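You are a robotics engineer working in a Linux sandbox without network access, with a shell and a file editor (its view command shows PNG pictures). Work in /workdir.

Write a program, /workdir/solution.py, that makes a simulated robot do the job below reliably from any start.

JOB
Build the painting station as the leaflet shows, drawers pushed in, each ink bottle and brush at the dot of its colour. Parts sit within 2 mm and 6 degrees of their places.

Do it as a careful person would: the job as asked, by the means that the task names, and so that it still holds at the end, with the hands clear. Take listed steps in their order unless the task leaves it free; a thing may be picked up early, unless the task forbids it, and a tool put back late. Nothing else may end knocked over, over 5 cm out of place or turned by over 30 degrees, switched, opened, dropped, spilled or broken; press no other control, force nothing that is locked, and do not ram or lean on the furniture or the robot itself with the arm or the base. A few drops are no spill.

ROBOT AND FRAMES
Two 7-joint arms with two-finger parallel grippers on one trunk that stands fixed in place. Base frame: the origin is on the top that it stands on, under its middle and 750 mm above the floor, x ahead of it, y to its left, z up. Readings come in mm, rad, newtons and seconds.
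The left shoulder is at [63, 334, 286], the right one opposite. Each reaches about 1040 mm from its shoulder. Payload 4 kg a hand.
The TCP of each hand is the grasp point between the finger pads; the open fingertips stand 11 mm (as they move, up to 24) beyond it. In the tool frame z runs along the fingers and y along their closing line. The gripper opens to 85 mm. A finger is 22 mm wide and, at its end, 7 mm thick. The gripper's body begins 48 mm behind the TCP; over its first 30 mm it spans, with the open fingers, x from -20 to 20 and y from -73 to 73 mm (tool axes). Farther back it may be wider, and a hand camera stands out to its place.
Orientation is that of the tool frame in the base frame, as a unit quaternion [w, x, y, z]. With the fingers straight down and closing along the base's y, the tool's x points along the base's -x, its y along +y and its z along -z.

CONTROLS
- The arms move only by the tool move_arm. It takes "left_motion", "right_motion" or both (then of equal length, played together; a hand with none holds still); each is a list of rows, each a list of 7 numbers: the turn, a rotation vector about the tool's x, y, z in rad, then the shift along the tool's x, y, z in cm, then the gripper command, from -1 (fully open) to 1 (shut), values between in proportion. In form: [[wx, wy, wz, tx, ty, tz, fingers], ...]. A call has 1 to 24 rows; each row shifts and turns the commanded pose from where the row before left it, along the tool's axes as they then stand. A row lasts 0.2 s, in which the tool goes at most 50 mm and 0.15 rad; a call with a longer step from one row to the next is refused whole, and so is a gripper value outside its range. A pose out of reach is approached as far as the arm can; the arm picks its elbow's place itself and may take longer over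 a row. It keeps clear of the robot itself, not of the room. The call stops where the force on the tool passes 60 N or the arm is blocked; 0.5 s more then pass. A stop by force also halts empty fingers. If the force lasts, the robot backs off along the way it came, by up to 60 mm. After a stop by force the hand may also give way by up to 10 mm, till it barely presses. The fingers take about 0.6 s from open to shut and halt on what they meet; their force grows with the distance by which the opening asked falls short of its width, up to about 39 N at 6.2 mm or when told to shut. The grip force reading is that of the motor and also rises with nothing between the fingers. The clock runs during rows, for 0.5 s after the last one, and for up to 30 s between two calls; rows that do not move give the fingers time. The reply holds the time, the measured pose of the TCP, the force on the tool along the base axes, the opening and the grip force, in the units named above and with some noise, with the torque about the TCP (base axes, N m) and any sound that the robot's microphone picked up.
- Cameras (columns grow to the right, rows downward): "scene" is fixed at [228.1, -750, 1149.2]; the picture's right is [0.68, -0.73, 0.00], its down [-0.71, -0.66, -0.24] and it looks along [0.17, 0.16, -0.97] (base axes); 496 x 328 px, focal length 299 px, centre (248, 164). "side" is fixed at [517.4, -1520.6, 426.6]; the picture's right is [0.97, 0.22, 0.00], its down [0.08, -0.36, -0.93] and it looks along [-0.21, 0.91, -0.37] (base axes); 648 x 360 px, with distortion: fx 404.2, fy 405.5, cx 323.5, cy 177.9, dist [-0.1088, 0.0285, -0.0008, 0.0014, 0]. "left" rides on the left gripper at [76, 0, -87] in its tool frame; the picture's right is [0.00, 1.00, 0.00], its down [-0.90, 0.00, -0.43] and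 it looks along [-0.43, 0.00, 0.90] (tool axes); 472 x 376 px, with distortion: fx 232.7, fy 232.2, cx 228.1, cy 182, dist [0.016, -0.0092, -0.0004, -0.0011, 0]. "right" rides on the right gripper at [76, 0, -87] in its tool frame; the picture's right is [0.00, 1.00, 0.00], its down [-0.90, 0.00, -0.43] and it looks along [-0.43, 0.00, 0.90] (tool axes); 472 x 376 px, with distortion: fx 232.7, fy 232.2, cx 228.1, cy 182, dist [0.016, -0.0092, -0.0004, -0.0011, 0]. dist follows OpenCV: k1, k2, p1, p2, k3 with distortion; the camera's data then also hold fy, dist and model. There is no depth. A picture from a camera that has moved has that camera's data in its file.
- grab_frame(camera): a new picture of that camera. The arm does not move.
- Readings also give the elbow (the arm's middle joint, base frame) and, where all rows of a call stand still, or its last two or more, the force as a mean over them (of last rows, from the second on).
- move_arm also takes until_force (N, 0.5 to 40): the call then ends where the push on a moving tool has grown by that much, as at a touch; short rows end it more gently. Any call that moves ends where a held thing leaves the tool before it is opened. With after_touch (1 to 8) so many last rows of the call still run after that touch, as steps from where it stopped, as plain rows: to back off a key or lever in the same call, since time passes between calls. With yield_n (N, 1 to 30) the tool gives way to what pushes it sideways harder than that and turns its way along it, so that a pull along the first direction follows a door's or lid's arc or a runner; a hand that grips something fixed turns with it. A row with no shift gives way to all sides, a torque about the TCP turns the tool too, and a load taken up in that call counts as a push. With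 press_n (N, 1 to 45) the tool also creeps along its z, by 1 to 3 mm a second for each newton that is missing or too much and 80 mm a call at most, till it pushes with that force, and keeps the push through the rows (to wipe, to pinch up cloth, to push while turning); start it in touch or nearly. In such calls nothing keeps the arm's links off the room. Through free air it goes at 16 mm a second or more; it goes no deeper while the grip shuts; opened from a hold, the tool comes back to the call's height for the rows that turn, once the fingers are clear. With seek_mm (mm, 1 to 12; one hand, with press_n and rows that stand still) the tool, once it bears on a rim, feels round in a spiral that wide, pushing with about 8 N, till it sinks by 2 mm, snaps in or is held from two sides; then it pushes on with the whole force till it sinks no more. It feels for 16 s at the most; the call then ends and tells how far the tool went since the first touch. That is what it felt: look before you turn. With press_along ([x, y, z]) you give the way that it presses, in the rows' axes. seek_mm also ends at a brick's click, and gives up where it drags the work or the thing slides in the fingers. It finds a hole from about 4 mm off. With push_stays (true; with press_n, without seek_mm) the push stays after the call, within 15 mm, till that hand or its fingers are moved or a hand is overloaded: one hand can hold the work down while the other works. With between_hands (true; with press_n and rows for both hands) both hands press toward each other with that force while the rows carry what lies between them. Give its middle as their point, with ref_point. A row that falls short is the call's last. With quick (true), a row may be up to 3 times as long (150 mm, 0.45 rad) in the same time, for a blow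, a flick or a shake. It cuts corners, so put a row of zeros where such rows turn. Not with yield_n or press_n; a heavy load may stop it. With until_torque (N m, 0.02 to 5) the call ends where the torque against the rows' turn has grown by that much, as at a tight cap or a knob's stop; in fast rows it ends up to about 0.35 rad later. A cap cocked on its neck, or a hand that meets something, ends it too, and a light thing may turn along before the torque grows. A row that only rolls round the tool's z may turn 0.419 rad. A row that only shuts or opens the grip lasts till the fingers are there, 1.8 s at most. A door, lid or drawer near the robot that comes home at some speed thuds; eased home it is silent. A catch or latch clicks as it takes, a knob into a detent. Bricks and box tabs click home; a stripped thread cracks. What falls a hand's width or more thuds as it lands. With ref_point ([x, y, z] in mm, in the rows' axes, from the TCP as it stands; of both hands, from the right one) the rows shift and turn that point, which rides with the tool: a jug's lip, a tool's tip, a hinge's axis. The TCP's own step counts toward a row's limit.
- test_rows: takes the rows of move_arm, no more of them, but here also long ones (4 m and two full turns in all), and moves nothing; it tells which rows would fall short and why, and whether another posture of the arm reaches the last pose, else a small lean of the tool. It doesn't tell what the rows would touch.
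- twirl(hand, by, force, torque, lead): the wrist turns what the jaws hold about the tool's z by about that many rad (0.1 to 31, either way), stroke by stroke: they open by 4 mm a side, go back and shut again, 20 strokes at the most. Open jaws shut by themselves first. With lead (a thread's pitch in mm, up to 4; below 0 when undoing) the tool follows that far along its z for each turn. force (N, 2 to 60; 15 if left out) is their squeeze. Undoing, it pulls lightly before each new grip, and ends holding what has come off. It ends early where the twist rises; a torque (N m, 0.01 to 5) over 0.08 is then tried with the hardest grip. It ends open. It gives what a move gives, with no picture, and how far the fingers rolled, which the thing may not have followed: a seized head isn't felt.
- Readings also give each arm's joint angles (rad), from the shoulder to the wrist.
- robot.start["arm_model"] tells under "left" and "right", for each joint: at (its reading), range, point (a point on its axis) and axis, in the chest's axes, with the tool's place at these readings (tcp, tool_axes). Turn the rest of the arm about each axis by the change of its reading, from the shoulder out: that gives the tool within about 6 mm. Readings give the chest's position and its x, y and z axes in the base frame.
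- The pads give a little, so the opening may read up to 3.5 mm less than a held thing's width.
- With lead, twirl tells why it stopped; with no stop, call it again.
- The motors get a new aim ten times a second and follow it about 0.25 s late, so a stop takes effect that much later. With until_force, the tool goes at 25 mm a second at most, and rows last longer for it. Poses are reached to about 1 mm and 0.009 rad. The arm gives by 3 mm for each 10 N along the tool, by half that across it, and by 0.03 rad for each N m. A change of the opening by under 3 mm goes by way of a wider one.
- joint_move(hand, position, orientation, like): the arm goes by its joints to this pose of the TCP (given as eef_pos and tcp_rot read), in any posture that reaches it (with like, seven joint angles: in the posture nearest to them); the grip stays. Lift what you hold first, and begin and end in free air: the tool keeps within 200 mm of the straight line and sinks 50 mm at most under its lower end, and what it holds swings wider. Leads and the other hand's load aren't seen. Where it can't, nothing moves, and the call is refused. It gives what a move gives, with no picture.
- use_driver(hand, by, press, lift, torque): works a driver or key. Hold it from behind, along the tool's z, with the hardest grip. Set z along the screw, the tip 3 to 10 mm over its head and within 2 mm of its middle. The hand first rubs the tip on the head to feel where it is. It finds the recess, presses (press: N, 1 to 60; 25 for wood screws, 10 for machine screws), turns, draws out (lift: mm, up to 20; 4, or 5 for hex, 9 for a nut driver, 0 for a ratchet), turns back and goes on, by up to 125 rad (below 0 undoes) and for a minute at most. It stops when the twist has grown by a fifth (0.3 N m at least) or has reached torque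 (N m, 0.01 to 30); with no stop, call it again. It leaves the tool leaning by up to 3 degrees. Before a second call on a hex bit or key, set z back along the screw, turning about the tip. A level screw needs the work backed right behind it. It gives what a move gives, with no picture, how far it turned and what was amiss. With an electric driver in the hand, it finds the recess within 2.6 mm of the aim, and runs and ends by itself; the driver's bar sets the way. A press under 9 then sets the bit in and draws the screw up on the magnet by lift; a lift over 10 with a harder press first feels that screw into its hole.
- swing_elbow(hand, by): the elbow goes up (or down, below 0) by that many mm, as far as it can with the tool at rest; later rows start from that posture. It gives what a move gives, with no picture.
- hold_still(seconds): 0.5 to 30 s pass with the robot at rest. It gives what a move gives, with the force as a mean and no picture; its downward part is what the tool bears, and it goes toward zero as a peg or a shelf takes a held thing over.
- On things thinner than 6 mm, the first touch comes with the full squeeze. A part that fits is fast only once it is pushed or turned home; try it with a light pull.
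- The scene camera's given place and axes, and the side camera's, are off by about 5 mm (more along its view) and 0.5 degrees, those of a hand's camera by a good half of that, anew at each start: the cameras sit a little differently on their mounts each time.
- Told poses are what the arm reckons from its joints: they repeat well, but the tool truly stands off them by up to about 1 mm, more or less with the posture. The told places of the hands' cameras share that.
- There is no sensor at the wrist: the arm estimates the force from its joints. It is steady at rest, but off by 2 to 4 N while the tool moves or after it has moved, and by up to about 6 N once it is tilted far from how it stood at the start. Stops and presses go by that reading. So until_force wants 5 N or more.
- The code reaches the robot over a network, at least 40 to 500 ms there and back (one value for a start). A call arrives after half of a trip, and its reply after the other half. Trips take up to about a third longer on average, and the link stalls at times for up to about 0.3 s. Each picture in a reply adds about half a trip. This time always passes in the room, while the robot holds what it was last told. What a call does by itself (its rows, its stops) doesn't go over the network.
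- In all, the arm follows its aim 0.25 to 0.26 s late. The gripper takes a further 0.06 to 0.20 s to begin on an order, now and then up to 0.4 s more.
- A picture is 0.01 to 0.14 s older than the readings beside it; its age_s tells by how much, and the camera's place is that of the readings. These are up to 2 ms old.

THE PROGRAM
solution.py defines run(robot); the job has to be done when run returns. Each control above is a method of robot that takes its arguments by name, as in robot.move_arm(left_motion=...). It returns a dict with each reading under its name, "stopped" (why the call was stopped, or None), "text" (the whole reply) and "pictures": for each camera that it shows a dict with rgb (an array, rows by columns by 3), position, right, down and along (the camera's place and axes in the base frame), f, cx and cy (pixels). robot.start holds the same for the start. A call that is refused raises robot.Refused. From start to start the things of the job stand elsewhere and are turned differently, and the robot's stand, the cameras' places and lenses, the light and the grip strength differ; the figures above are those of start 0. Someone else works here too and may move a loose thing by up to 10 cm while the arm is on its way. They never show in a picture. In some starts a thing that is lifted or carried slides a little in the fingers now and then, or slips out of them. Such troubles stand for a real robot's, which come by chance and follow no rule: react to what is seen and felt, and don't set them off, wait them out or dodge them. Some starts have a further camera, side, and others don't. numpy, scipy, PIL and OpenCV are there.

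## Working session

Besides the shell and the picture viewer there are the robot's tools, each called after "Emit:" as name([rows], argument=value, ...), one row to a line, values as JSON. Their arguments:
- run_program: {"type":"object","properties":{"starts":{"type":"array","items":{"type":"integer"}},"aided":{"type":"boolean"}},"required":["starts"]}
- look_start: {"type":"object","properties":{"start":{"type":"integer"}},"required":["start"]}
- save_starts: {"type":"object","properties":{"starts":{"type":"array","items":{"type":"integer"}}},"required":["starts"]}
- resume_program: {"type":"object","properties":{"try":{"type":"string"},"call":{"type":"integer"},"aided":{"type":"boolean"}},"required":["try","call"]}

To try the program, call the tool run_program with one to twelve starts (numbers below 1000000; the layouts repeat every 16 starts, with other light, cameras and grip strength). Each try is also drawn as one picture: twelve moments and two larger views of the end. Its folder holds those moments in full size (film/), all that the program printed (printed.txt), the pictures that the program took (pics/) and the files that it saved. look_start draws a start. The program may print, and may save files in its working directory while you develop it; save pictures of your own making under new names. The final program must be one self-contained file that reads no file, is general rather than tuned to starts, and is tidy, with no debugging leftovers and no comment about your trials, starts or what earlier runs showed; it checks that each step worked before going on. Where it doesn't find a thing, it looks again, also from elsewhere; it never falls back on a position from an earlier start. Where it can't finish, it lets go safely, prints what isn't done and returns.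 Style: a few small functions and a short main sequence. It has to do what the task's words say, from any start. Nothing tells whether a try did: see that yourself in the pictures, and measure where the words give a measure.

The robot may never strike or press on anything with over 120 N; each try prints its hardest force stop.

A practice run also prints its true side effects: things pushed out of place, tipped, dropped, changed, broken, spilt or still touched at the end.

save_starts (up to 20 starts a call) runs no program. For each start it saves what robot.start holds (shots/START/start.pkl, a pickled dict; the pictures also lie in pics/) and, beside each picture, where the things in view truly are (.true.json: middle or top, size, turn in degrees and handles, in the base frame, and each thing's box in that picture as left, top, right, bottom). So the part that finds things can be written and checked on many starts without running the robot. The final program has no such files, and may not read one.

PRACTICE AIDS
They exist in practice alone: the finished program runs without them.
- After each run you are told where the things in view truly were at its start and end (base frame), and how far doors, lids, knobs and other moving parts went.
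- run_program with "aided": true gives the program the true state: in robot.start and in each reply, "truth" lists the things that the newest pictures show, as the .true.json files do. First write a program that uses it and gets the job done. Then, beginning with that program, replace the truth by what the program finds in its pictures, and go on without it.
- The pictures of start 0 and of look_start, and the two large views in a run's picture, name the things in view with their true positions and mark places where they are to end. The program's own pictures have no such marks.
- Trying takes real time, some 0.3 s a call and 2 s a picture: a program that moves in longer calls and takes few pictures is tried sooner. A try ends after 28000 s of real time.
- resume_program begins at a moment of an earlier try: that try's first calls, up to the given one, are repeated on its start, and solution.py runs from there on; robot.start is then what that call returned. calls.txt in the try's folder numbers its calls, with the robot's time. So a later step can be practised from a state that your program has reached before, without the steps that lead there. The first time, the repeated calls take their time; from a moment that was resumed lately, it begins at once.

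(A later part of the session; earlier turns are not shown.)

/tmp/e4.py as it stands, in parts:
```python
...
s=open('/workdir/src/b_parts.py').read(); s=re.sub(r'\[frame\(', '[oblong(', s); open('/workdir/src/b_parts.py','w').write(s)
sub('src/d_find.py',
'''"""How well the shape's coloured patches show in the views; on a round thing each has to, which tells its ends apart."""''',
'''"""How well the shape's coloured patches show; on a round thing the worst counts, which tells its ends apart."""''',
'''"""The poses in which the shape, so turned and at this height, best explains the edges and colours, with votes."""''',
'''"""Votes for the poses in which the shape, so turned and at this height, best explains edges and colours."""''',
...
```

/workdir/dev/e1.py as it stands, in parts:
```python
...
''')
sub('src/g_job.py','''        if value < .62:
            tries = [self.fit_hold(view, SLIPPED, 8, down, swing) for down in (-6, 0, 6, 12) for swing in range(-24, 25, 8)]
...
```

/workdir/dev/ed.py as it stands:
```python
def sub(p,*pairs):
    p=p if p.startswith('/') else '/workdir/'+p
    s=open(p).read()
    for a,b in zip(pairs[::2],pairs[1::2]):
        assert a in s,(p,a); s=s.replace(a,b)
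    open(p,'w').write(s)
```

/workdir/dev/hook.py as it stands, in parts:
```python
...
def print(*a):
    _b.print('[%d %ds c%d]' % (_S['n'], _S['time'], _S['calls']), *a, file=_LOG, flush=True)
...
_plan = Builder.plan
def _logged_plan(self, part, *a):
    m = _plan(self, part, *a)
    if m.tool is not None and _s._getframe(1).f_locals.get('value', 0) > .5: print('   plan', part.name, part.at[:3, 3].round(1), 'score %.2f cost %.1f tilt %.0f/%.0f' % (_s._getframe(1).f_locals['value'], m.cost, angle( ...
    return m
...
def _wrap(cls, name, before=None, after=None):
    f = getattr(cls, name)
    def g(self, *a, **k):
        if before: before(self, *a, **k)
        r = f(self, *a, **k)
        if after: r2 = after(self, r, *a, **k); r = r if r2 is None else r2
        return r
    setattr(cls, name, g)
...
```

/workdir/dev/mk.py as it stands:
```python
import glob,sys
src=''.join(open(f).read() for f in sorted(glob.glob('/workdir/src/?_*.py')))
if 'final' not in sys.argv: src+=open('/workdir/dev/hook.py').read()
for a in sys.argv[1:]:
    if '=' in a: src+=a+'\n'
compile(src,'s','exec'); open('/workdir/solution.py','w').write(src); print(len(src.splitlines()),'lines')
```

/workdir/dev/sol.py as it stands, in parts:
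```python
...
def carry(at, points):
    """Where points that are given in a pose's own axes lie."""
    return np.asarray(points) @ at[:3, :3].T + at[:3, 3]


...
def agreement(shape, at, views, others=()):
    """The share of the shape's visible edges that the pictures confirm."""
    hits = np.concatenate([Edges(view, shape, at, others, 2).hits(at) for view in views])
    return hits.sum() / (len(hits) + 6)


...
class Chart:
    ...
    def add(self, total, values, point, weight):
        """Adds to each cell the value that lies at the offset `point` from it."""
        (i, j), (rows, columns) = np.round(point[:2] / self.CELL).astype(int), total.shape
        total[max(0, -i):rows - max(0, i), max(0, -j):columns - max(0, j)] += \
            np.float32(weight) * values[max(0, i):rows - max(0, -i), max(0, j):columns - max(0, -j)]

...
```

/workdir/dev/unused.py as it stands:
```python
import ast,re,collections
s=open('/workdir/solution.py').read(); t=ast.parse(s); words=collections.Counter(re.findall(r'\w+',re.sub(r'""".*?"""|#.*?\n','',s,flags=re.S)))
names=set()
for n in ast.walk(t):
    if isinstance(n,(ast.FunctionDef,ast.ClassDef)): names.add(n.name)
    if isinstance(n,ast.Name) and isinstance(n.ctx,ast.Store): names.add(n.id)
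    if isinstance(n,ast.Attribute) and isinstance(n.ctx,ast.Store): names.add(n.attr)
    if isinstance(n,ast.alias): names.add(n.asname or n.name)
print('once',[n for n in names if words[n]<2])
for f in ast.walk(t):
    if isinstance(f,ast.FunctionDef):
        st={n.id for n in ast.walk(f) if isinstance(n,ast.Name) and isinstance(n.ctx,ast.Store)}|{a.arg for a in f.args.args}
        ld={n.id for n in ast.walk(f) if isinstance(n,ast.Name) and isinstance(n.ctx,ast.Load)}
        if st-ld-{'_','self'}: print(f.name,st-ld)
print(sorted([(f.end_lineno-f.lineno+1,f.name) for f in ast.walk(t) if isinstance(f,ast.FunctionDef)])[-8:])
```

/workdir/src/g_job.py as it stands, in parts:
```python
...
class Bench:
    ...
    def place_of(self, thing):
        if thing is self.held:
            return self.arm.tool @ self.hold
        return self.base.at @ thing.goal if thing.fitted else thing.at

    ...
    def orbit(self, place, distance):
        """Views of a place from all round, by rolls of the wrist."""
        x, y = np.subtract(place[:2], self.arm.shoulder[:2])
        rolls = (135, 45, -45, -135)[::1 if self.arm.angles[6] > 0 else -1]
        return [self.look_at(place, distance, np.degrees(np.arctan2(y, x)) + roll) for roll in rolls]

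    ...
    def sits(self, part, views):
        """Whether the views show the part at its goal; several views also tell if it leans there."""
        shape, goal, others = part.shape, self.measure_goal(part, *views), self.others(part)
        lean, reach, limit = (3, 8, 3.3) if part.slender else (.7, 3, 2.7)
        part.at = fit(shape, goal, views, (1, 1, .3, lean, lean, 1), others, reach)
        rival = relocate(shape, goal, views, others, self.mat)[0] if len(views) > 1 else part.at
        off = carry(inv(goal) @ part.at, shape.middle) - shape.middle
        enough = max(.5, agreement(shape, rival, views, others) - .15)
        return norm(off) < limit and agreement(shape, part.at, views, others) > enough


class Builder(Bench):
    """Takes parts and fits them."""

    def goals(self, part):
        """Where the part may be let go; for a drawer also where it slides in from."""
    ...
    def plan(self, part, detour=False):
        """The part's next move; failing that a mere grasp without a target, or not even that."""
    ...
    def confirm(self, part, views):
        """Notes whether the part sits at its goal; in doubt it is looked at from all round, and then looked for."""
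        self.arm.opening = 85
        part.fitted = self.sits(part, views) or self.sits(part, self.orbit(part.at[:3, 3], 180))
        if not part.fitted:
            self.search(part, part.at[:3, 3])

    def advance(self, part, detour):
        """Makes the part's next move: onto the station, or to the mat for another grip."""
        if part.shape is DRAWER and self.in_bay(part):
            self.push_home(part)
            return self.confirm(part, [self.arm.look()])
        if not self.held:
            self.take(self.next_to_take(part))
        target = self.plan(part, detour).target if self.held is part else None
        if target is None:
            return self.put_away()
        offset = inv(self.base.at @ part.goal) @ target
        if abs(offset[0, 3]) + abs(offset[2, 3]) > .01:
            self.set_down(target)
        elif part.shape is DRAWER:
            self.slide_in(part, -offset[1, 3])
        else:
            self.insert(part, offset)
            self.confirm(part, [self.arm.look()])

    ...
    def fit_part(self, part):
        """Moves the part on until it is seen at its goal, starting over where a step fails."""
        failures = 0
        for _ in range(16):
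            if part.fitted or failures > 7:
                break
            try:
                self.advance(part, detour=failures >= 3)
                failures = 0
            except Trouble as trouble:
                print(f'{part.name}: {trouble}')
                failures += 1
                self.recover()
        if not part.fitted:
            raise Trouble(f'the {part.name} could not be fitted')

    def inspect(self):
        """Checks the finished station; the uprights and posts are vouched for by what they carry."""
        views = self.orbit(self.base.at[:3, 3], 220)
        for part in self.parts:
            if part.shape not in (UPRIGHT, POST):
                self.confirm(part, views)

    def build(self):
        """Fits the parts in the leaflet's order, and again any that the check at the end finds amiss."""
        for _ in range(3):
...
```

```bash
cd /workdir/dev; ls ../runs | tail -42 | tr '\n' ' '; timeout 400 python t56.py 024_start113 024_start115 024_start119 024_start121 024_start124 022_start75 2>&1 | cut -c1-220; grep -n "brush\|sits\|seat" ../runs/024_start121/log.txt | tail -30 | cut -c1-150
```

```text
019_start62 019_start63 020_start48 020_start49 020_start50 020_start51 020_start53 020_start54 020_start55 020_start56 021_start64 021_start65 021_start66 021_start67 021_start68 021_start69 021_start70 021_start78 022_start71 022_start72 022_start73 022_start74 022_start75 022_start76 022_start77 022_start79 023_start80 023_start81 023_start82 023_start83 023_start84 023_start85 023_start86 023_start87 024_start112 024_start113 024_start115 024_start118 024_start119 024_start121 024_start124 024_start126 start113 r tilt 60 x [0.3 0.4] held [-0.9 -1.5] [-0.6 -0.9] False | final [ 0.5 -0.1] [ 0.9 -0.3] = 0.9 truth [0.3 0.5]
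start113 b tilt 30 x [0.8 0.2] held [-0.6 -0.3] [-0.5 -0.4]  True | final [ 0.2 -1.2] [ 0.3 -1.2] = 1.2 truth []
start115 r tilt 45 x [-0.5 -0.5] held [-0.3 -0.4] [-0.2 -0.1] False | final [0.8 0.4] [0.7 0.1] = 0.7 truth [ 0.1 -0.1]
start115 b tilt 30 x [0.2 0.8] held [-0.3 -0. ] [-0.4 -0. ]  True | final [-0.2  0.4] [ 0.  -0.2] = 0.2 truth []
start119 r tilt 30 x [-0.3 -0.8] held [-0.  0.] [ 0.1 -0.1]  True | final [0.3 0.3] [0.  0.8] = 0.8 truth [0.4 0.3]
start119 b tilt 34 x [-0.3 -0.8] held [-0.1  0.7] [-0.2  0.5]  True | final [-0.6  1.1] [ 0.6 -2. ] = 2.1 truth []
start121 r tilt 45 x [0.7 0.2] held [-0.1 -0.7] [ 0.1 -0.5]  True | final [ 0.9 -0.7] [ 0.2 -0.1] = 0.2 truth [-0.2 -0.3]
start121 b tilt 31 x [-0.2 -0.8] held [-0.3  1. ] [-0.4  0.7] False | final [-0.8  0.5] [-0.9 -2.1] = 2.3 truth []
start124 r tilt 46 x [-0.3 -0.6] held [1.2 1.8] [0.9 1.3] False | final [-0.1  0.1] [0.1 0.1] = 0.1 truth [ 0.  -0.8]
start124 b tilt 30 x [0.6 0.6] held [-0.  -0.2] [ 0.1 -0.2]  True | final [-0.3 -0.1] [-0.2 -0.2] = 0.2 truth []
_start75 r tilt 30 x [0.8 0.2] held [-0.5  0.1] [-0.5 -0.2]  True | final [0.7 0.9] [ 0.8 -0.1] = 0.8 truth [-0.2  0.3]
257:[157 1014s c437] blue brush: the blue brush was not found
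258:[157 1047s c439]    search: blue brush
259:[169 1118s c464] blue brush: the blue brush was not found
260:[169 1151s c466]    search: blue brush
261:[181 1222s c491] blue brush: the blue brush was not found
262:[181 1255s c493]    search: blue brush
264:[193 1331s c520] blue brush: the blue brush was not found
265:[193 1365s c522]    search: blue brush
268:[205 1444s c551] blue brush: the blue brush was not found
269:[205 1477s c553]    search: blue brush
270:[217 1548s c578] blue brush: the blue brush was not found
271:[217 1581s c580]    search: blue brush
272:[229 1653s c605] blue brush: the blue brush was not found
273:[229 1685s c607]    search: blue brush
275:[241 1762s c634] blue brush: the blue brush was not found
276:[241 1795s c636]    GAVE UP: the blue brush could not be fitted
279:[245 1815s c647]    sits [ 0.29  0.36 -0.64] [0.  0.1 0.2] 0.86 True deck
281:[245 1815s c647]    sits [ 0.41 -0.24 -0.19] [-1.  -0.3 -0.8] 0.74 True drawer
283:[245 1815s c647]    sits [ 0.03 -0.08 -0.32] [-1.6 -0.3  0.2] 0.8 True drawer
285:[245 1815s c647]    sits [ 0.27 -0.66 -0.65] [ 1.4 -0.2  0.2] 0.92 True rail
287:[245 1815s c647]    sits [-0.1  -0.54 -0.84] [0.1 0.9 0.3] 0.87 True water pot
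289:[245 1815s c647]    sits [ 0.14 -0.14 -1.04] [0.6 0.3 0.2] 0.83 True yellow bottle
291:[245 1815s c647]    sits [ 0.56  0.09 -0.88] [0.4 0.3 0.1] 0.85 True orange bottle
293:[245 1815s c647]    sits [ 0.66  0.29 -0.66] [0.8 0.6 0.2] 0.85 True purple bottle
295:[245 1815s c647]    sits [ 0.68  0.44 -0.74] [0.4 0.3 0.2] 0.83 True teal bottle
297:[245 1815s c647]    sits [ 0.08 -0.4  -0.24] [ 1.  -0.5 -0.1] 0.87 True red brush
299:[245 1815s c647]    sits [-0.66 -0.31 -0.07] [-0.6 -0.7 -0.1] 0.46 False blue brush
301:[249 1838s c655]    sits [ 1.72 -1.46 -0.03] [-0.4 -1.7 -0.1] 0.51 False blue brush
302:[249 1838s c655]    search: blue brush
305:[261 1916s c683] Stopped: the blue brush was not found. Not done: blue brush.
```

```bash
cd /workdir; cp -r src dev/src_025pre; cat > dev/e7.py <<'E'
from ed import sub
sub('g_job.py','''        return norm(off) < limit and agreement(shape, part.at, views, others) > enough
''','''        return norm(off) < limit and agreement(shape, part.at, views, others) > enough

    def leans(self, part):
        """Whether a fitted brush has tipped so far in its holes that it had better be set in anew."""
        off = carry(inv(self.place_of(part)) @ part.at, part.shape.middle)
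        return part.slender and norm(off[:2]) > 1.9
''')
sub('g_job.py','''                self.confirm(part, views)

''','''                self.confirm(part, views)
                part.fitted = part.fitted and not self.leans(part)

''')
sub('g_job.py','''    def advance(self, part, detour):
        """Makes the part's next move: onto the station, or to the mat for another grip."""
''','''    def advance(self, part, failures):
        """Makes the part's next move: onto the station, or to the mat for another grip."""
        if part.at is None and failures > 1:
            return self.confirm(part, self.orbit((self.base.at @ part.goal)[:3, 3], 180))
''')
sub('g_job.py','self.plan(part, detour).target if self.held','self.plan(part, detour=failures > 2).target if self.held')
sub('g_job.py','self.advance(part, detour=failures >= 3)','self.advance(part, failures)')
E
cat dev/ed.py; PYTHONPATH=dev python dev/e7.py; cat >> dev/hook.py <<'E'
RESEAT = 0
_reseated = set()
def _leans(s, r, p):
    if p.slender:
        print('   leans', p.name, carry(inv(s.place_of(p)) @ p.at, p.shape.middle)[:2].round(2), r)
        if RESEAT and id(p) not in _reseated: _reseated.add(id(p)); return True
_wrap(Bench, 'leans', after=_leans)
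E
python dev/mk.py RESEAT=1
```

```text
def sub(p,*pairs):
    p=p if p.startswith('/') else '/workdir/'+p
    s=open(p).read()
    for a,b in zip(pairs[::2],pairs[1::2]):
        assert a in s,(p,a); s=s.replace(a,b)
    open(p,'w').write(s)
1650 lines
Traceback (most recent call last):
  File "/workdir/dev/e7.py", line 2, in <module>
    sub('g_job.py','''        return norm(off) < limit and agreement(shape, part.at, views, others) > enough
    ~~~^^^^^^^^^^^^^^^^^^^^^^^^^^^^^^^^^^^^^^^^^^^^^^^^^^^^^^^^^^^^^^^^^^^^^^^^^^^^^^^^^^^^^^^^^^^^^^^^^^^^^
    ''','''        return norm(off) < limit and agreement(shape, part.at, views, others) > enough
    ^^^^^^^^^^^^^^^^^^^^^^^^^^^^^^^^^^^^^^^^^^^^^^^^^^^^^^^^^^^^^^^^^^^^^^^^^^^^^^^^^^^^^^^^^^^^^
    ...<4 lines>...
            return part.slender and norm(off[:2]) > 1.9
            ^^^^^^^^^^^^^^^^^^^^^^^^^^^^^^^^^^^^^^^^^^^
    ''')
    ^^^^
  File "/workdir/dev/ed.py", line 3, in sub
    s=open(p).read()
      ~~~~^^^
FileNotFoundError: [Errno 2] No such file or directory: '/workdir/g_job.py'
```

```bash
cd /workdir; sed -i "s#sub('g_job.py'#sub('src/g_job.py'#" dev/e7.py; PYTHONPATH=dev python dev/e7.py; diff dev/src_025pre/g_job.py src/g_job.py; python dev/mk.py RESEAT=1
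```

```text
206a207,211
>     def leans(self, part):
>         """Whether a fitted brush has tipped so far in its holes that it had better be set in anew."""
>         off = carry(inv(self.place_of(part)) @ part.at, part.shape.middle)
>         return part.slender and norm(off[:2]) > 1.9
> 
378c383
<     def advance(self, part, detour):
---
>     def advance(self, part, failures):
379a385,386
>         if part.at is None and failures > 1:
>             return self.confirm(part, self.orbit((self.base.at @ part.goal)[:3, 3], 180))
385c392
<         target = self.plan(part, detour).target if self.held is part else None
---
>         target = self.plan(part, detour=failures > 2).target if self.held is part else None
414c421
<                 self.advance(part, detour=failures >= 3)
---
>                 self.advance(part, failures)
428a436
>                 part.fitted = part.fitted and not self.leans(part)
1658 lines
```

Emit:
run_program(starts=[119,121,114,125], aided=true)

```text
start 119: the program ran to its end; ended at 130 s after 51 calls; force stops 0; side effects: none; picture: runs/025_start119/film.png
truly, at the start (base frame, mm): station base middle [199.0, -627.0, 21.0], turned -94.0 degrees; station upright middle [195.0, -880.0, 40.0], turned 90.0 degrees; station upright middle [195.0, -835.0, 40.0], turned 90.0 degrees; station upright middle [195.0, -790.0, 40.0], turned 90.0 degrees; bottle deck middle [392.0, -641.0, 15.0], turned 89.0 degrees; little drawer middle [359.0, -948.0, 24.0], turned 161.0 degrees; little drawer middle [329.0, -785.0, 24.0], turned -29.0 degrees; rail post middle [270.0, -410.0, 43.0], turned 90.0 degrees; rail post middle [270.0, -350.0, 43.0], turned 90.0 degrees; brush rail middle [469.0, -441.0, 14.0],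 turned 109.0 degrees; water pot middle [363.0, -488.0, 29.0], turned 12.0 degrees; yellow ink bottle middle [479.0, -710.0, 45.0], turned 130.0 degrees; orange ink bottle middle [482.0, -278.0, 45.0], turned -34.0 degrees; purple ink bottle middle [496.0, -845.0, 36.0], turned -137.0 degrees; teal ink bottle middle [400.0, -808.0, 45.0], turned 49.0 degrees; red mop brush middle [185.0, -321.0, 94.0], turned 90.0 degrees
truly, at the end (base frame, mm): station base middle [199.0, -627.0, 21.0], turned -94.0 degrees; station upright middle [403.0, -323.0, 36.0], turned -180.0 degrees; station upright middle [195.0, -835.0, 40.0], turned 90.0 degrees; station upright middle [195.0, -790.0, 40.0], turned 90.0 degrees; bottle deck middle [392.0, -641.0, 15.0], turned 89.0 degrees; little drawer middle [359.0, -948.0, 24.0], turned 161.0 degrees; little drawer middle [329.0, -785.0, 24.0], turned -29.0 degrees; rail post middle [270.0, -410.0, 43.0], turned 90.0 degrees; rail post middle [270.0, -350.0, 43.0], turned 90.0 degrees; brush rail middle [469.0, -441.0, 14.0], turned 109.0 degrees; water pot middle [363.0, -488.0, 29.0], turned 12.0 degrees; yellow ink bottle middle [479.0, -710.0, 45.0], turned 130.0 degrees; orange ink bottle middle [482.0, -278.0, 45.0], turned -34.0 degrees; purple ink bottle middle [496.0, -845.0, 36.0], turned -137.0 degrees; teal ink bottle middle [400.0, -808.0, 45.0], turned 49.0 degrees; red mop brush middle [185.0, -321.0, 94.0], turned 90.0 degrees
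^^^^^^^^^^^^^^^^^^^
TypeError: _logged_plan() got an unexpected keyword argument 'detour'

start 121: the program ran to its end; ended at 119 s after 48 calls; force stops 0; side effects: none; picture: runs/025_start121/film.png
truly, at the start (base frame, mm): station base middle [299.0, -539.0, 21.0], turned -89.0 degrees; station upright middle [197.0, -860.0, 40.0], turned 90.0 degrees; station upright middle [197.0, -815.0, 40.0], turned 90.0 degrees; station upright middle [197.0, -770.0, 40.0], turned 90.0 degrees; bottle deck middle [432.0, -590.0, 15.0], turned 90.0 degrees; little drawer middle [322.0, -952.0, 22.0], turned 142.0 degrees; little drawer middle [299.0, -813.0, 24.0], turned 119.0 degrees; rail post middle [272.0, -390.0, 43.0], turned 90.0 degrees; rail post middle [272.0, -330.0, 43.0], turned 90.0 degrees; brush rail middle [425.0, -362.0, 14.0], turned -76.0 degrees; water pot middle [438.0, -207.0, 25.0], turned -6.0 degrees; yellow ink bottle middle [470.0, -717.0, 45.0], turned 78.0 degrees; orange ink bottle middle [337.0, -318.0, 45.0], turned 9.0 degrees; purple ink bottle middle [391.0, -939.0, 45.0], turned -14.0 degrees; teal ink bottle middle [443.0, -786.0, 45.0], turned 129.0 degrees; red mop brush middle [187.0, -301.0, 94.0], turned 90.0 degrees
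truly, at the end (base frame, mm): station base middle [299.0, -539.0, 21.0], turned -89.0 degrees; station upright middle [197.0, -860.0, 40.0], turned 90.0 degrees; station upright middle [197.0, -815.0, 40.0], turned 90.0 degrees; station upright middle [376.0, -735.0, 36.0], turned 0.0 degrees; bottle deck middle [432.0, -590.0, 15.0], turned 90.0 degrees; little drawer middle [322.0, -952.0, 22.0], turned 142.0 degrees; little drawer middle [299.0, -813.0, 24.0], turned 119.0 degrees; rail post middle [272.0, -390.0, 43.0], turned 90.0 degrees; rail post middle [272.0, -330.0, 43.0], turned 90.0 degrees; brush rail middle [425.0, -362.0, 14.0], turned -76.0 degrees; water pot middle [438.0, -207.0, 25.0], turned -6.0 degrees; yellow ink bottle middle [470.0, -717.0, 45.0], turned 78.0 degrees; orange ink bottle middle [337.0, -318.0, 45.0], turned 9.0 degrees; purple ink bottle middle [391.0, -939.0, 45.0], turned -14.0 degrees; teal ink bottle middle [443.0, -786.0, 45.0], turned 129.0 degrees; red mop brush middle [187.0, -301.0, 94.0], turned 90.0 degrees
^^^^^^^^^^^^^^^^^^^
TypeError: _logged_plan() got an unexpected keyword argument 'detour'

start 114: the program ran to its end; ended at 121 s after 49 calls; force stops 0; side effects: none; picture: runs/025_start114/film.png
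truly, at the start (base frame, mm): station base middle [325.0, -600.0, 21.0], turned 90.0 degrees; station upright middle [245.0, -880.0, 40.0], turned 90.0 degrees; station upright middle [245.0, -835.0, 40.0], turned 90.0 degrees; station upright middle [245.0, -790.0, 40.0], turned 90.0 degrees; bottle deck middle [475.0, -632.0, 15.0], turned -43.0 degrees; little drawer middle [412.0, -942.0, 24.0], turned 123.0 degrees; little drawer middle [376.0, -814.0, 24.0], turned -66.0 degrees; rail post middle [320.0, -410.0, 43.0], turned 90.0 degrees; rail post middle [320.0, -350.0, 43.0], turned 90.0 degrees; brush rail middle [275.0, -231.0, 13.0], turned 71.0 degrees; water pot middle [370.0, -377.0, 29.0], turned 69.0 degrees; yellow ink bottle middle [447.0, -814.0, 45.0], turned 108.0 degrees; orange ink bottle middle [476.0, -353.0, 45.0], turned -134.0 degrees; purple ink bottle middle [358.0, -1035.0, 36.0], turned -28.0 degrees; teal ink bottle middle [546.0, -849.0, 36.0], turned 99.0 degrees; red mop brush middle [235.0, -321.0, 94.0], turned 90.0 degrees
truly, at the end (base frame, mm): station base middle [325.0, -600.0, 21.0], turned 90.0 degrees; station upright middle [458.0, -488.0, 36.0], turned 180.0 degrees; station upright middle [245.0, -835.0, 40.0], turned 90.0 degrees; station upright middle [245.0, -790.0, 40.0], turned 90.0 degrees; bottle deck middle [475.0, -632.0, 15.0], turned -43.0 degrees; little drawer middle [412.0, -942.0, 24.0], turned 123.0 degrees; little drawer middle [376.0, -814.0, 24.0], turned -66.0 degrees; rail post middle [320.0, -410.0, 43.0], turned 90.0 degrees; rail post middle [320.0, -350.0, 43.0], turned 90.0 degrees; brush rail middle [275.0, -231.0, 13.0], turned 71.0 degrees; water pot middle [370.0, -377.0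, 29.0], turned 69.0 degrees; yellow ink bottle middle [447.0, -814.0, 45.0], turned 108.0 degrees; orange ink bottle middle [476.0, -353.0, 45.0], turned -134.0 degrees; purple ink bottle middle [358.0, -1035.0, 36.0], turned -28.0 degrees; teal ink bottle middle [546.0, -849.0, 36.0], turned 99.0 degrees; red mop brush middle [235.0, -321.0, 94.0], turned 90.0 degrees
^^^^^^^^^^^^^^^^^^^
TypeError: _logged_plan() got an unexpected keyword argument 'detour'

start 125: the program ran to its end; ended at 136 s after 48 calls; force stops 0; side effects: none; picture: runs/025_start125/film.png
truly, at the start (base frame, mm): station base middle [322.0, -546.0, 21.0], turned 90.0 degrees; station upright middle [244.0, -827.0, 40.0], turned 90.0 degrees; station upright middle [244.0, -782.0, 40.0], turned 90.0 degrees; station upright middle [243.0, -737.0, 40.0], turned 90.0 degrees; bottle deck middle [500.0, -562.0, 15.0], turned -88.0 degrees; little drawer middle [335.0, -814.0, 24.0], turned 88.0 degrees; little drawer middle [375.0, -743.0, 24.0], turned -88.0 degrees; rail post middle [317.0, -356.0, 43.0], turned 90.0 degrees; rail post middle [316.0, -296.0, 43.0], turned 90.0 degrees; brush rail middle [435.0, -342.0, 14.0], turned -158.0 degrees; water pot middle [292.0, -236.0, 29.0], turned 166.0 degrees; yellow ink bottle middle [411.0, -662.0, 45.0], turned -162.0 degrees; orange ink bottle middle [543.0, -235.0, 36.0], turned 36.0 degrees; purple ink bottle middle [508.0, -857.0, 45.0], turned -109.0 degrees; teal ink bottle middle [477.0, -732.0, 45.0], turned -78.0 degrees; red mop brush middle [231.0, -268.0, 94.0], turned 90.0 degrees
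truly, at the end (base frame, mm): station base middle [322.0, -546.0, 21.0], turned 90.0 degrees; station upright middle [244.0, -827.0, 40.0], turned 90.0 degrees; station upright middle [466.0, -426.0, 36.0], turned -180.0 degrees; station upright middle [243.0, -737.0, 40.0], turned 90.0 degrees; bottle deck middle [500.0, -562.0, 15.0], turned -88.0 degrees; little drawer middle [335.0, -814.0, 24.0], turned 88.0 degrees; little drawer middle [375.0, -743.0, 24.0], turned -88.0 degrees; rail post middle [317.0, -356.0, 43.0], turned 90.0 degrees; rail post middle [316.0, -296.0, 43.0], turned 90.0 degrees; brush rail middle [435.0, -342.0, 14.0], turned -158.0 degrees; water pot middle [292.0, -236.0, 29.0], turned 166.0 degrees; yellow ink bottle middle [411.0, -662.0, 45.0], turned -162.0 degrees; orange ink bottle middle [543.0, -235.0, 36.0], turned 36.0 degrees; purple ink bottle middle [508.0, -857.0, 45.0], turned -109.0 degrees; teal ink bottle middle [477.0, -732.0, 45.0], turned -78.0 degrees; red mop brush middle [231.0, -268.0, 94.0], turned 90.0 degrees
^^^^^^^^^^^^^^^^^^^
TypeError: _logged_plan() got an unexpected keyword argument 'detour'
```

```bash
cd /workdir; sed -i 's/def _logged_plan(self, part, \*a):/def _logged_plan(self, part, *a, **k):/; s/m = _plan(self, part, \*a)$/m = _plan(self, part, *a, **k)/' dev/hook.py; grep -n "_plan" dev/hook.py; python dev/mk.py RESEAT=1
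```

```text
37:_plan = Builder.plan
38:def _logged_plan(self, part, *a, **k):
39:    m = _plan(self, part, *a, **k)
42:Builder.plan = _logged_plan
1658 lines
```

Emit:
run_program(starts=[119,121,114,125], aided=true)

```text
start 119: the program ran to its end; ended at 2712 s after 861 calls; force stops 0; side effects: none; picture: runs/026_start119/film.png
truly, at the start (base frame, mm): station base middle [199.0, -627.0, 21.0], turned -94.0 degrees; station upright middle [195.0, -880.0, 40.0], turned 90.0 degrees; station upright middle [195.0, -835.0, 40.0], turned 90.0 degrees; station upright middle [195.0, -790.0, 40.0], turned 90.0 degrees; bottle deck middle [392.0, -641.0, 15.0], turned 89.0 degrees; little drawer middle [359.0, -948.0, 24.0], turned 161.0 degrees; little drawer middle [329.0, -785.0, 24.0], turned -29.0 degrees; rail post middle [270.0, -410.0, 43.0], turned 90.0 degrees; rail post middle [270.0, -350.0, 43.0], turned 90.0 degrees; brush rail middle [469.0, -441.0, 14.0], turned 109.0 degrees; water pot middle [363.0, -488.0, 29.0], turned 12.0 degrees; yellow ink bottle middle [479.0, -710.0, 45.0], turned 130.0 degrees; orange ink bottle middle [482.0, -278.0, 45.0], turned -34.0 degrees; purple ink bottle middle [496.0, -845.0, 36.0], turned -137.0 degrees; teal ink bottle middle [400.0, -808.0, 45.0], turned 49.0 degrees; red mop brush middle [185.0, -321.0, 94.0], turned 90.0 degrees
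truly, at the end (base frame, mm): station base middle [200.0, -627.0, 21.0], turned -94.0 degrees; station upright middle [220.0, -574.0, 40.0], turned 86.0 degrees; station upright middle [224.0, -517.0, 40.0], turned 86.0 degrees; station upright middle [216.0, -632.0, 40.0], turned 86.0 degrees; bottle deck middle [220.0, -575.0, 62.0], turned -94.0 degrees; little drawer middle [211.0, -603.0, 40.0], turned -94.0 degrees; little drawer middle [215.0, -545.0, 40.0], turned -94.0 degrees; rail post middle [228.0, -659.0, 47.0], turned 7.0 degrees; rail post middle [222.0, -743.0, 47.0], turned 25.0 degrees; brush rail middle [225.0, -701.0, 74.0], turned -94.0 degrees; water pot middle [173.0, -697.0, 39.0], turned 97.0 degrees; yellow ink bottle middle [228.0, -535.0, 96.0], turned -145.0 degrees; orange ink bottle middle [226.0, -559.0, 96.0], turned 116.0 degrees; purple ink bottle middle [224.0, -593.0, 96.0], turned 177.0 degrees; teal ink bottle middle [222.0, -617.0, 96.0], turned 41.0 degrees; red mop brush middle [227.0, -686.0, 99.0], turned -119.0 degrees

start 121: the program ran to its end; ended at 1041 s after 470 calls; force stops 0; side effects: none; picture: runs/026_start121/film.png
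truly, at the start (base frame, mm): station base middle [299.0, -539.0, 21.0], turned -89.0 degrees; station upright middle [197.0, -860.0, 40.0], turned 90.0 degrees; station upright middle [197.0, -815.0, 40.0], turned 90.0 degrees; station upright middle [197.0, -770.0, 40.0], turned 90.0 degrees; bottle deck middle [432.0, -590.0, 15.0], turned 90.0 degrees; little drawer middle [322.0, -952.0, 22.0], turned 142.0 degrees; little drawer middle [299.0, -813.0, 24.0], turned 119.0 degrees; rail post middle [272.0, -390.0, 43.0], turned 90.0 degrees; rail post middle [272.0, -330.0, 43.0], turned 90.0 degrees; brush rail middle [425.0, -362.0, 14.0], turned -76.0 degrees; water pot middle [438.0, -207.0, 25.0], turned -6.0 degrees; yellow ink bottle middle [470.0, -717.0, 45.0], turned 78.0 degrees; orange ink bottle middle [337.0, -318.0, 45.0], turned 9.0 degrees; purple ink bottle middle [391.0, -939.0, 45.0], turned -14.0 degrees; teal ink bottle middle [443.0, -786.0, 45.0], turned 129.0 degrees; red mop brush middle [187.0, -301.0, 94.0], turned 90.0 degrees
truly, at the end (base frame, mm): station base middle [300.0, -539.0, 21.0], turned -89.0 degrees; station upright middle [315.0, -427.0, 40.0], turned 90.0 degrees; station upright middle [315.0, -485.0, 40.0], turned -90.0 degrees; station upright middle [316.0, -543.0, 40.0], turned -90.0 degrees; bottle deck middle [316.0, -485.0, 62.0], turned -89.0 degrees; little drawer middle [308.0, -456.0, 40.0], turned -90.0 degrees; little drawer middle [309.0, -514.0, 40.0], turned -90.0 degrees; rail post middle [331.0, -653.0, 47.0], turned -28.0 degrees; rail post middle [330.0, -569.0, 47.0], turned -5.0 degrees; brush rail middle [330.0, -611.0, 74.0], turned -89.0 degrees; water pot middle [278.0, -612.0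, 39.0], turned -68.0 degrees; yellow ink bottle middle [321.0, -443.0, 96.0], turned -95.0 degrees; orange ink bottle middle [321.0, -468.0, 96.0], turned 170.0 degrees; purple ink bottle middle [321.0, -502.0, 96.0], turned -22.0 degrees; teal ink bottle middle [321.0, -526.0, 96.0], turned 160.0 degrees; red mop brush middle [331.0, -594.0, 99.0], turned 89.0 degrees

start 114: the program ran to its end; ended at 1081 s after 457 calls; force stops 0; side effects: none; picture: runs/026_start114/film.png
truly, at the start (base frame, mm): station base middle [325.0, -600.0, 21.0], turned 90.0 degrees; station upright middle [245.0, -880.0, 40.0], turned 90.0 degrees; station upright middle [245.0, -835.0, 40.0], turned 90.0 degrees; station upright middle [245.0, -790.0, 40.0], turned 90.0 degrees; bottle deck middle [475.0, -632.0, 15.0], turned -43.0 degrees; little drawer middle [412.0, -942.0, 24.0], turned 123.0 degrees; little drawer middle [376.0, -814.0, 24.0], turned -66.0 degrees; rail post middle [320.0, -410.0, 43.0], turned 90.0 degrees; rail post middle [320.0, -350.0, 43.0], turned 90.0 degrees; brush rail middle [275.0, -231.0, 13.0], turned 71.0 degrees; water pot middle [370.0, -377.0, 29.0], turned 69.0 degrees; yellow ink bottle middle [447.0, -814.0, 45.0], turned 108.0 degrees; orange ink bottle middle [476.0, -353.0, 45.0], turned -134.0 degrees; purple ink bottle middle [358.0, -1035.0, 36.0], turned -28.0 degrees; teal ink bottle middle [546.0, -849.0, 36.0], turned 99.0 degrees; red mop brush middle [235.0, -321.0, 94.0], turned 90.0 degrees
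truly, at the end (base frame, mm): station base middle [325.0, -600.0, 21.0], turned 90.0 degrees; station upright middle [309.0, -596.0, 40.0], turned -90.0 degrees; station upright middle [309.0, -712.0, 40.0], turned 90.0 degrees; station upright middle [309.0, -655.0, 40.0], turned 90.0 degrees; bottle deck middle [309.0, -655.0, 62.0], turned 90.0 degrees; little drawer middle [315.0, -683.0, 40.0], turned 90.0 degrees; little drawer middle [315.0, -626.0, 40.0], turned 90.0 degrees; rail post middle [295.0, -570.0, 47.0], turned 161.0 degrees; rail post middle [295.0, -486.0, 47.0], turned -49.0 degrees; brush rail middle [295.0, -528.0, 74.0], turned 89.0 degrees; water pot middle [347.0, -529.0, 39.0], turned -30.0 degrees; yellow ink bottle middle [304.0, -696.0, 96.0], turned 165.0 degrees; orange ink bottle middle [303.0, -672.0, 96.0], turned -105.0 degrees; purple ink bottle middle [304.0, -637.0, 96.0], turned -36.0 degrees; teal ink bottle middle [304.0, -613.0, 96.0], turned 116.0 degrees; red mop brush middle [295.0, -545.0, 99.0], turned 153.0 degrees

start 125: the program ran to its end; ended at 1585 s after 553 calls; force stops 0; side effects: none; picture: runs/026_start125/film.png
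truly, at the start (base frame, mm): station base middle [322.0, -546.0, 21.0], turned 90.0 degrees; station upright middle [244.0, -827.0, 40.0], turned 90.0 degrees; station upright middle [244.0, -782.0, 40.0], turned 90.0 degrees; station upright middle [243.0, -737.0, 40.0], turned 90.0 degrees; bottle deck middle [500.0, -562.0, 15.0], turned -88.0 degrees; little drawer middle [335.0, -814.0, 24.0], turned 88.0 degrees; little drawer middle [375.0, -743.0, 24.0], turned -88.0 degrees; rail post middle [317.0, -356.0, 43.0], turned 90.0 degrees; rail post middle [316.0, -296.0, 43.0], turned 90.0 degrees; brush rail middle [435.0, -342.0, 14.0], turned -158.0 degrees; water pot middle [292.0, -236.0, 29.0], turned 166.0 degrees; yellow ink bottle middle [411.0, -662.0, 45.0], turned -162.0 degrees; orange ink bottle middle [543.0, -235.0, 36.0], turned 36.0 degrees; purple ink bottle middle [508.0, -857.0, 45.0], turned -109.0 degrees; teal ink bottle middle [477.0, -732.0, 45.0], turned -78.0 degrees; red mop brush middle [231.0, -268.0, 94.0], turned 90.0 degrees
truly, at the end (base frame, mm): station base middle [322.0, -547.0, 21.0], turned 90.0 degrees; station upright middle [307.0, -601.0, 40.0], turned -90.0 degrees; station upright middle [307.0, -659.0, 40.0], turned 90.0 degrees; station upright middle [306.0, -543.0, 40.0], turned 90.0 degrees; bottle deck middle [307.0, -601.0, 62.0], turned 90.0 degrees; little drawer middle [313.0, -572.0, 40.0], turned 90.0 degrees; little drawer middle [313.0, -630.0, 40.0], turned 90.0 degrees; rail post middle [292.0, -433.0, 47.0], turned 13.0 degrees; rail post middle [292.0, -517.0, 47.0], turned 133.0 degrees; brush rail middle [292.0, -475.0, 74.0], turned 90.0 degrees; water pot middle [345.0, -475.0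, 39.0], turned -174.0 degrees; yellow ink bottle middle [302.0, -643.0, 96.0], turned -143.0 degrees; orange ink bottle middle [302.0, -618.0, 96.0], turned 102.0 degrees; purple ink bottle middle [302.0, -584.0, 96.0], turned -106.0 degrees; teal ink bottle middle [301.0, -561.0, 96.0], turned -54.0 degrees; red mop brush middle [292.0, -492.0, 99.0], turned -1.0 degrees
```

```bash
cd /workdir; for s in 119 121 114 125; do echo == $s; awk '/inspect/{f=1} f' runs/026_start$s/log.txt | grep -v "goal\|hold\|True [a-qs-z]\|True rail" | cut -c1-130 | head -48; tail -1 runs/026_start$s/log.txt; done
```

```text
== 119
[137 936s c388] inspect
[137 943s c391]       joint_move [ -61.    6.    5.  109.   -1.   65. -134.]
[141 955s c398]    sits [-0.02 -0.81  0.42] [ 0.1 -0.4 -0. ] 0.78 True red brush
[141 955s c398]    leans red brush [-0.02 -0.81] False
[141 955s c398]    leans blue brush [-0.12 -0.43] False
[141 955s c398] red brush
[142 977s c400]    plan red brush [ 225.8 -682.4   14.5] score 0.85 cost 2.8 tilt 27/30
[144 991s c406]    slid: [-2.  -0.  -1.1] [ 0.1 -1.4 -0. ] agree 0.88
[146 1005s c411]    seat [ 1.49 -0.46 -0.36] [-0.2 -0.2  0. ] True
[147 1005s c412]    seat [-0.65 -0.37 -0.83] [ 0.   0.4 -0.1] True
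[148 1008s c415]    sits [-0.18  1.51  0.3 ] [-1.3  1.6  0. ] 0.81 True 
[148 1008s c415] blue brush
[149 1018s c418]    search: blue brush
[156 1081s c435]       joint_move [ 11.  -4.  -1. 117.  -0.  72. -13.]
[161 1094s c444]    found: [ 218. -717.  106.] [0.3 0.  0.9] err ?
[161 1094s c444]    plan blue brush [ 192.4 -716.7   29.4] score 0.74 cost 4.2 tilt 17/30
[161 1134s c447]       joint_move [-76.  30.   3.  83. -12.  80. -69.]
[162 1134s c448]    search: blue brush
[165 1153s c457]       joint_move [-67.  19.  -0.  96.   0.  64. 135.]
[174 1207s c474]    found: [ 218. -717.  104.] [ 0.3 -0.   1. ] err ?
[174 1207s c474] blue brush: no grip reaches it
[175 1247s c478]    search: blue brush
[175 1255s c481]       joint_move [ -63.   20.    4.   97.   -1.   64. -133.]
[178 1271s c489]       joint_move [-67.  19.  -0.  97.  -0.  64. 135.]
[187 1325s c506]    found: [ 218. -717.  105.] [0.3 0.  1. ] err ?
[188 1360s c508]    search: blue brush
[188 1367s c511]       joint_move [ -64.   19.    4.   97.   -1.   64. -133.]
[191 1383s c519]       joint_move [-67.  19.  -0.  97.  -0.  64. 135.]
[200 1437s c536]    found: [ 218. -717.  106.] [ 0.3 -0.   1. ] err ?
[200 1437s c536] blue brush: no grip reaches it
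[201 1479s c540]    search: blue brush
[201 1487s c543]       joint_move [ -64.   19.    3.   97.   -1.   64. -133.]
[204 1502s c551]       joint_move [-67.  19.  -0.  97.   0.  63. 136.]
[213 1556s c568]    found: [ 218. -717.  106.] [ 0.3 -0.   0.9] err ?
[214 1592s c570]    search: blue brush
[214 1599s c573]       joint_move [ -64.   19.    3.   97.   -1.   64. -134.]
[217 1616s c581]       joint_move [-67.  20.  -0.  96.   0.  64. 135.]
[226 1671s c598]    found: [ 218. -716.  104.] [ 0.3 -0.   1. ] err ?
[226 1671s c598] blue brush: no grip reaches it
[227 1711s c602]    search: blue brush
[227 1719s c605]       joint_move [ -64.   19.    3.   97.   -1.   64. -133.]
[230 1735s c613]       joint_move [-67.  20.  -1.  96.   1.  64. 135.]
[239 1788s c630]    found: [ 219. -717.  105.] [ 0.3 -0.   1. ] err ?
[240 1825s c632]    search: blue brush
[240 1832s c635]       joint_move [ -64.   19.    4.   96.   -1.   65. -134.]
[243 1848s c643]       joint_move [-67.  19.  -0.  97.   0.  64. 135.]
[252 1902s c660]    found: [ 218. -716.  105.] [0.3 0.  1. ] err ?
[252 1902s c660] blue brush: no grip reaches it
[332 2711s c861] end, real 5610 cpu 2351
== 121
[132 817s c382] inspect
[136 832s c390]    sits [-0.54 -0.59 -0.2 ] [ 0.6 -0.6 -0.1] 0.84 True red brush
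[136 832s c390]    leans red brush [-0.54 -0.59] False
[136 832s c390]    leans blue brush [-0.66 -0.07] False
[136 832s c390] red brush
[137 853s c392]    plan red brush [ 329.6 -595.    15.8] score 0.85 cost 3.1 tilt 29/30
[139 866s c398]    slid: [-0.3 -0.2 -0.1] [ 0.3  3.5 -0.3] agree 0.90
[139 866s c398] red brush: it has shifted in the fingers
[140 872s c402]    slid: [-0.6 -0.   0.2] [ 0.2 -2.7 -0.1] agree 0.84
[142 883s c407]    seat [ 0.93  0.12 -0.95] [ 0.  -0.1 -0.1] False
[143 883s c408]    seat [-1.47  0.12 -1.49] [-0.2  0.7 -0.1] False
[144 887s c411]    sits [-0.93 -1.05 -0.19] [-0.5 -5.  -0. ] 0.73 True 
[144 887s c411] blue brush
[145 897s c414]    plan blue brush [ 332.7 -630.4   19.7] score 0.72 cost 3.0 tilt 30/30
[146 916s c421]       joint_move [-65.  27.   1.  87. -24.  85. -47.]
[147 916s c422]    slid: [0.8 0.3 1.1] [ 0.2 -2.2 -0.1] agree 0.92
[149 930s c428]    seat [ 0.86 -0.26  1.19] [ 0. -0. -0.] False
[150 930s c429]    seat [ 0.36 -0.16  1.  ] [ 0.3 -0.  -0. ] False
[151 933s c432]    sits [ 0.73 -0.89  0.03] [1.3 1.5 0. ] 0.84 True 
[151 933s c432] inspect
[155 948s c440]    sits [-0.85 -0.12  0.07] [ 0.7 -0.3 -0.1] 0.86 True red brush
[155 948s c440]    leans red brush [-0.85 -0.12] False
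[155 948s c440]    leans blue brush [ 1.25 -1.45] True
[155 948s c440] blue brush
[156 972s c442]    plan blue brush [ 332.2 -625.6   17.9] score 0.76 cost 3.4 tilt 32/30
[160 998s c453]    seat [1.19 1.43 0.37] [ 0.1 -0.2  0.3] False
[161 998s c454]    seat [2.92 0.34 0.48] [-0.4 -1.5  0.3] False
[162 1001s c457]    sits [ 1.61 -0.49  0.02] [0.5 0.9 0. ] 0.86 True 
[162 1001s c457] inspect
[162 1009s c460]       joint_move [ -40.    5.    2.  111.   -0.   65. -135.]
[166 1021s c467]    sits [-0.43 -0.54  0.09] [ 0.7 -0.2 -0.1] 0.84 True red brush
[166 1021s c467]    leans red brush [-0.43 -0.54] False
[166 1021s c467]    leans blue brush [ 2.12 -0.79] True
[166 1021s c467] Stopped: the station did not pass its check. Not done: blue brush.
[166 1041s c470] end, real 2048 cpu 428
[166 1041s c470] end, real 2048 cpu 428
== 114
[122 640s c324] inspect
[126 655s c332]    sits [ 0.2  -0.64 -0.52] [ 0.5 -0.3 -0.1] 0.87 True red brush
[126 655s c332]    leans red brush [ 0.2  -0.64] False
[126 655s c332]    leans blue brush [ 0.55 -0.48] False
[126 655s c332] red brush
[127 670s c334]    plan red brush [ 293.4 -546.7   16.4] score 0.88 cost 2.9 tilt 28/30
[131 695s c345]    seat [ 0.2  -0.89 -1.69] [ 0.  -0.1  0.4] False
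[132 695s c346]    seat [ 0.2  -0.16 -1.4 ] [-0.2 -0.1  0.4] False
[133 698s c349]    sits [-1.99 -0.55  0.51] [ 0.2 -0.6  0. ] 0.84 True 
[133 698s c349] blue brush
[134 706s c351]    search: blue brush
[140 767s c367]       joint_move [-47.  -2.  -8. 115.  -1.  67.  40.]
[146 781s c378] blue brush: the blue brush was not found
[146 815s c380]    search: blue brush
[153 879s c398]       joint_move [  6.  -3.  -6. 117.  -0.  72. -12.]
[158 890s c407]    found: [ 296. -513.  142.] [0. 0. 1.] err ?
[159 926s c409]    search: blue brush
[171 997s c434] blue brush: the blue brush was not found
[171 1039s c439]       joint_move [-41.   4.  -4. 116.   1.  60. 134.]
[175 1050s c446] inspect
[179 1067s c454]    sits [-0.83  0.14 -0.5 ] [ 0.3 -0.1 -0.3] 0.84 True red brush
[179 1067s c454]    leans red brush [-0.83  0.14] False
[179 1067s c454]    leans blue brush [ 1.07 -0.32] False
[179 1080s c457] end, real 2268 cpu 641
[179 1080s c457] end, real 2268 cpu 641
== 125
[148 1072s c403] inspect
[152 1092s c411]    sits [-0.19 -0.87 -0.7 ] [ 0.8 -0.1 -0. ] 0.87 True red brush
[152 1092s c411]    leans red brush [-0.19 -0.87] False
[152 1092s c411]    leans blue brush [ 0.13 -0.7 ] False
[152 1092s c411] red brush
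[153 1115s c413]    plan red brush [ 291.2 -489.9   15.9] score 0.89 cost 3.1 tilt 29/30
[157 1144s c424]    seat [-1.14  1.02  5.65] [-0.1  0.3 -0.1] True
[158 1144s c425]    seat [-2.92  0.77  5.33] [ 0.2  1.3 -0. ] True
[158 1144s c425] red brush: it did not go in
[161 1166s c435]    seat [ 0.36  1.08 -1.59] [ 0.  -0.2 -0.1] True
[162 1166s c436]    seat [-0.43  0.35 -1.53] [ 0.1  0.1 -0.1] True
[163 1170s c439]    sits [-2.81 -2.17  0.38] [ 1.7 -1.7 -0. ] 0.83 False 
[167 1189s c447]    sits [-2.22 -1.01  0.33] [ 1.1 -1.1 -0.1] 0.84 True red brush
[167 1189s c447] blue brush
[168 1200s c449]    search: blue brush
[175 1271s c466]       joint_move [  9.  -4.  -4. 117.  -0.  72. -12.]
[180 1287s c475] blue brush: the blue brush was not found
[180 1321s c477]    search: blue brush
[183 1343s c486]       joint_move [ -59.   53.    2.   43.   -2.   80. -134.]
[187 1398s c497]       joint_move [ 11.  -4.  -2. 117.  -0.  72. -13.]
[192 1412s c506] blue brush: the blue brush was not found
[196 1465s c516] inspect
[200 1486s c524]    sits [-2.33 -1.07  0.5 ] [0.2 1.3 0.1] 0.58 True red brush
[200 1486s c524]    leans red brush [-2.33 -1.07] True
[200 1486s c524]    leans blue brush [-0.22 -0.5 ] False
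[200 1486s c524] red brush
[201 1512s c527]    plan red brush [ 290.9 -489.4   17.5] score 0.89 cost 3.3 tilt 32/30
[205 1541s c538]    seat [ 0.64 -0.   -0.8 ] [-0.2 -0.1  0.1] True
[206 1541s c539]    seat [ 0.94 -0.74 -0.83] [-0.2 -0.4  0.2] True
[207 1545s c542]    sits [-2.23 -1.93  0.29] [ 0.6  0.1 -0. ] 0.82 True 
[207 1545s c542] inspect
[211 1564s c550]    sits [-0.83 -1.04 -0.76] [ 0.8 -0.1 -0.1] 0.85 True red brush
[211 1564s c550]    leans red brush [-0.83 -1.04] False
[211 1564s c550]    leans blue brush [-0.25 -0.64] False
[211 1584s c553] end, real 2856 cpu 732
[211 1584s c553] end, real 2856 cpu 732
```

```bash
cd /workdir; cat > dev/e8.py <<'E'
from ed import sub
sub('src/g_job.py','''
    def leans(self, part):
        """Whether a fitted brush has tipped so far in its holes that it had better be set in anew."""
        off = carry(inv(self.place_of(part)) @ part.at, part.shape.middle)
        return part.slender and norm(off[:2]) > 1.9
''','','''                part.fitted = part.fitted and not self.leans(part)
''','','''        """Makes the part's next move: onto the station, or to the mat for another grip."""
''','''        """Makes the part's next move: onto the station, or to the mat for another grip.

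        A part that cannot be found is also looked for at its goal, into which it may have fallen.
        """
''')
s=open('/workdir/dev/hook.py').read(); open('/workdir/dev/hook.py','w').write(s[:s.index('RESEAT = 0')])
E
PYTHONPATH=dev python dev/e8.py; diff dev/src_025pre/g_job.py src/g_job.py; python dev/mk.py final; cp -r src dev/src_027; cp solution.py dev/final_027.py; awk 'length>120' solution.py; python dev/unused.py; grep -n "open(\|pickle\|truth" solution.py; nproc; uptime; ps aux --sort=-%cpu | head -4 | cut -c1-150
```

```text
378,379c378,384
<     def advance(self, part, detour):
<         """Makes the part's next move: onto the station, or to the mat for another grip."""
---
>     def advance(self, part, failures):
>         """Makes the part's next move: onto the station, or to the mat for another grip.
> 
>         A part that cannot be found is also looked for at its goal, into which it may have fallen.
>         """
>         if part.at is None and failures > 1:
>             return self.confirm(part, self.orbit((self.base.at @ part.goal)[:3, 3], 180))
385c390
<         target = self.plan(part, detour).target if self.held is part else None
---
>         target = self.plan(part, detour=failures > 2).target if self.held is part else None
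414c419
<                 self.advance(part, detour=failures >= 3)
---
>                 self.advance(part, failures)
1524 lines
once ['run']
[(16, 'grasp'), (16, 'locate'), (16, 'update'), (18, 'sight'), (20, 'track_hold'), (22, '__init__'), (22, 'votes'), (23, 'advance')]
2
 04:38:29 up 21:08,  0 users,  load average: 0.24, 0.39, 0.53
USER       PID %CPU %MEM    VSZ   RSS TTY      STAT START   TIME COMMAND
root         1  0.3  0.3  66284 14236 ?        S<Ll Dec23   4:30 /process_api --firecracker-init --addr 0.0.0.0:2024 --max-ws-buffer-size 32768 --bloc
root        51  0.3  0.0      0     0 ?        S    Dec23   4:07 [kswapd0]
```

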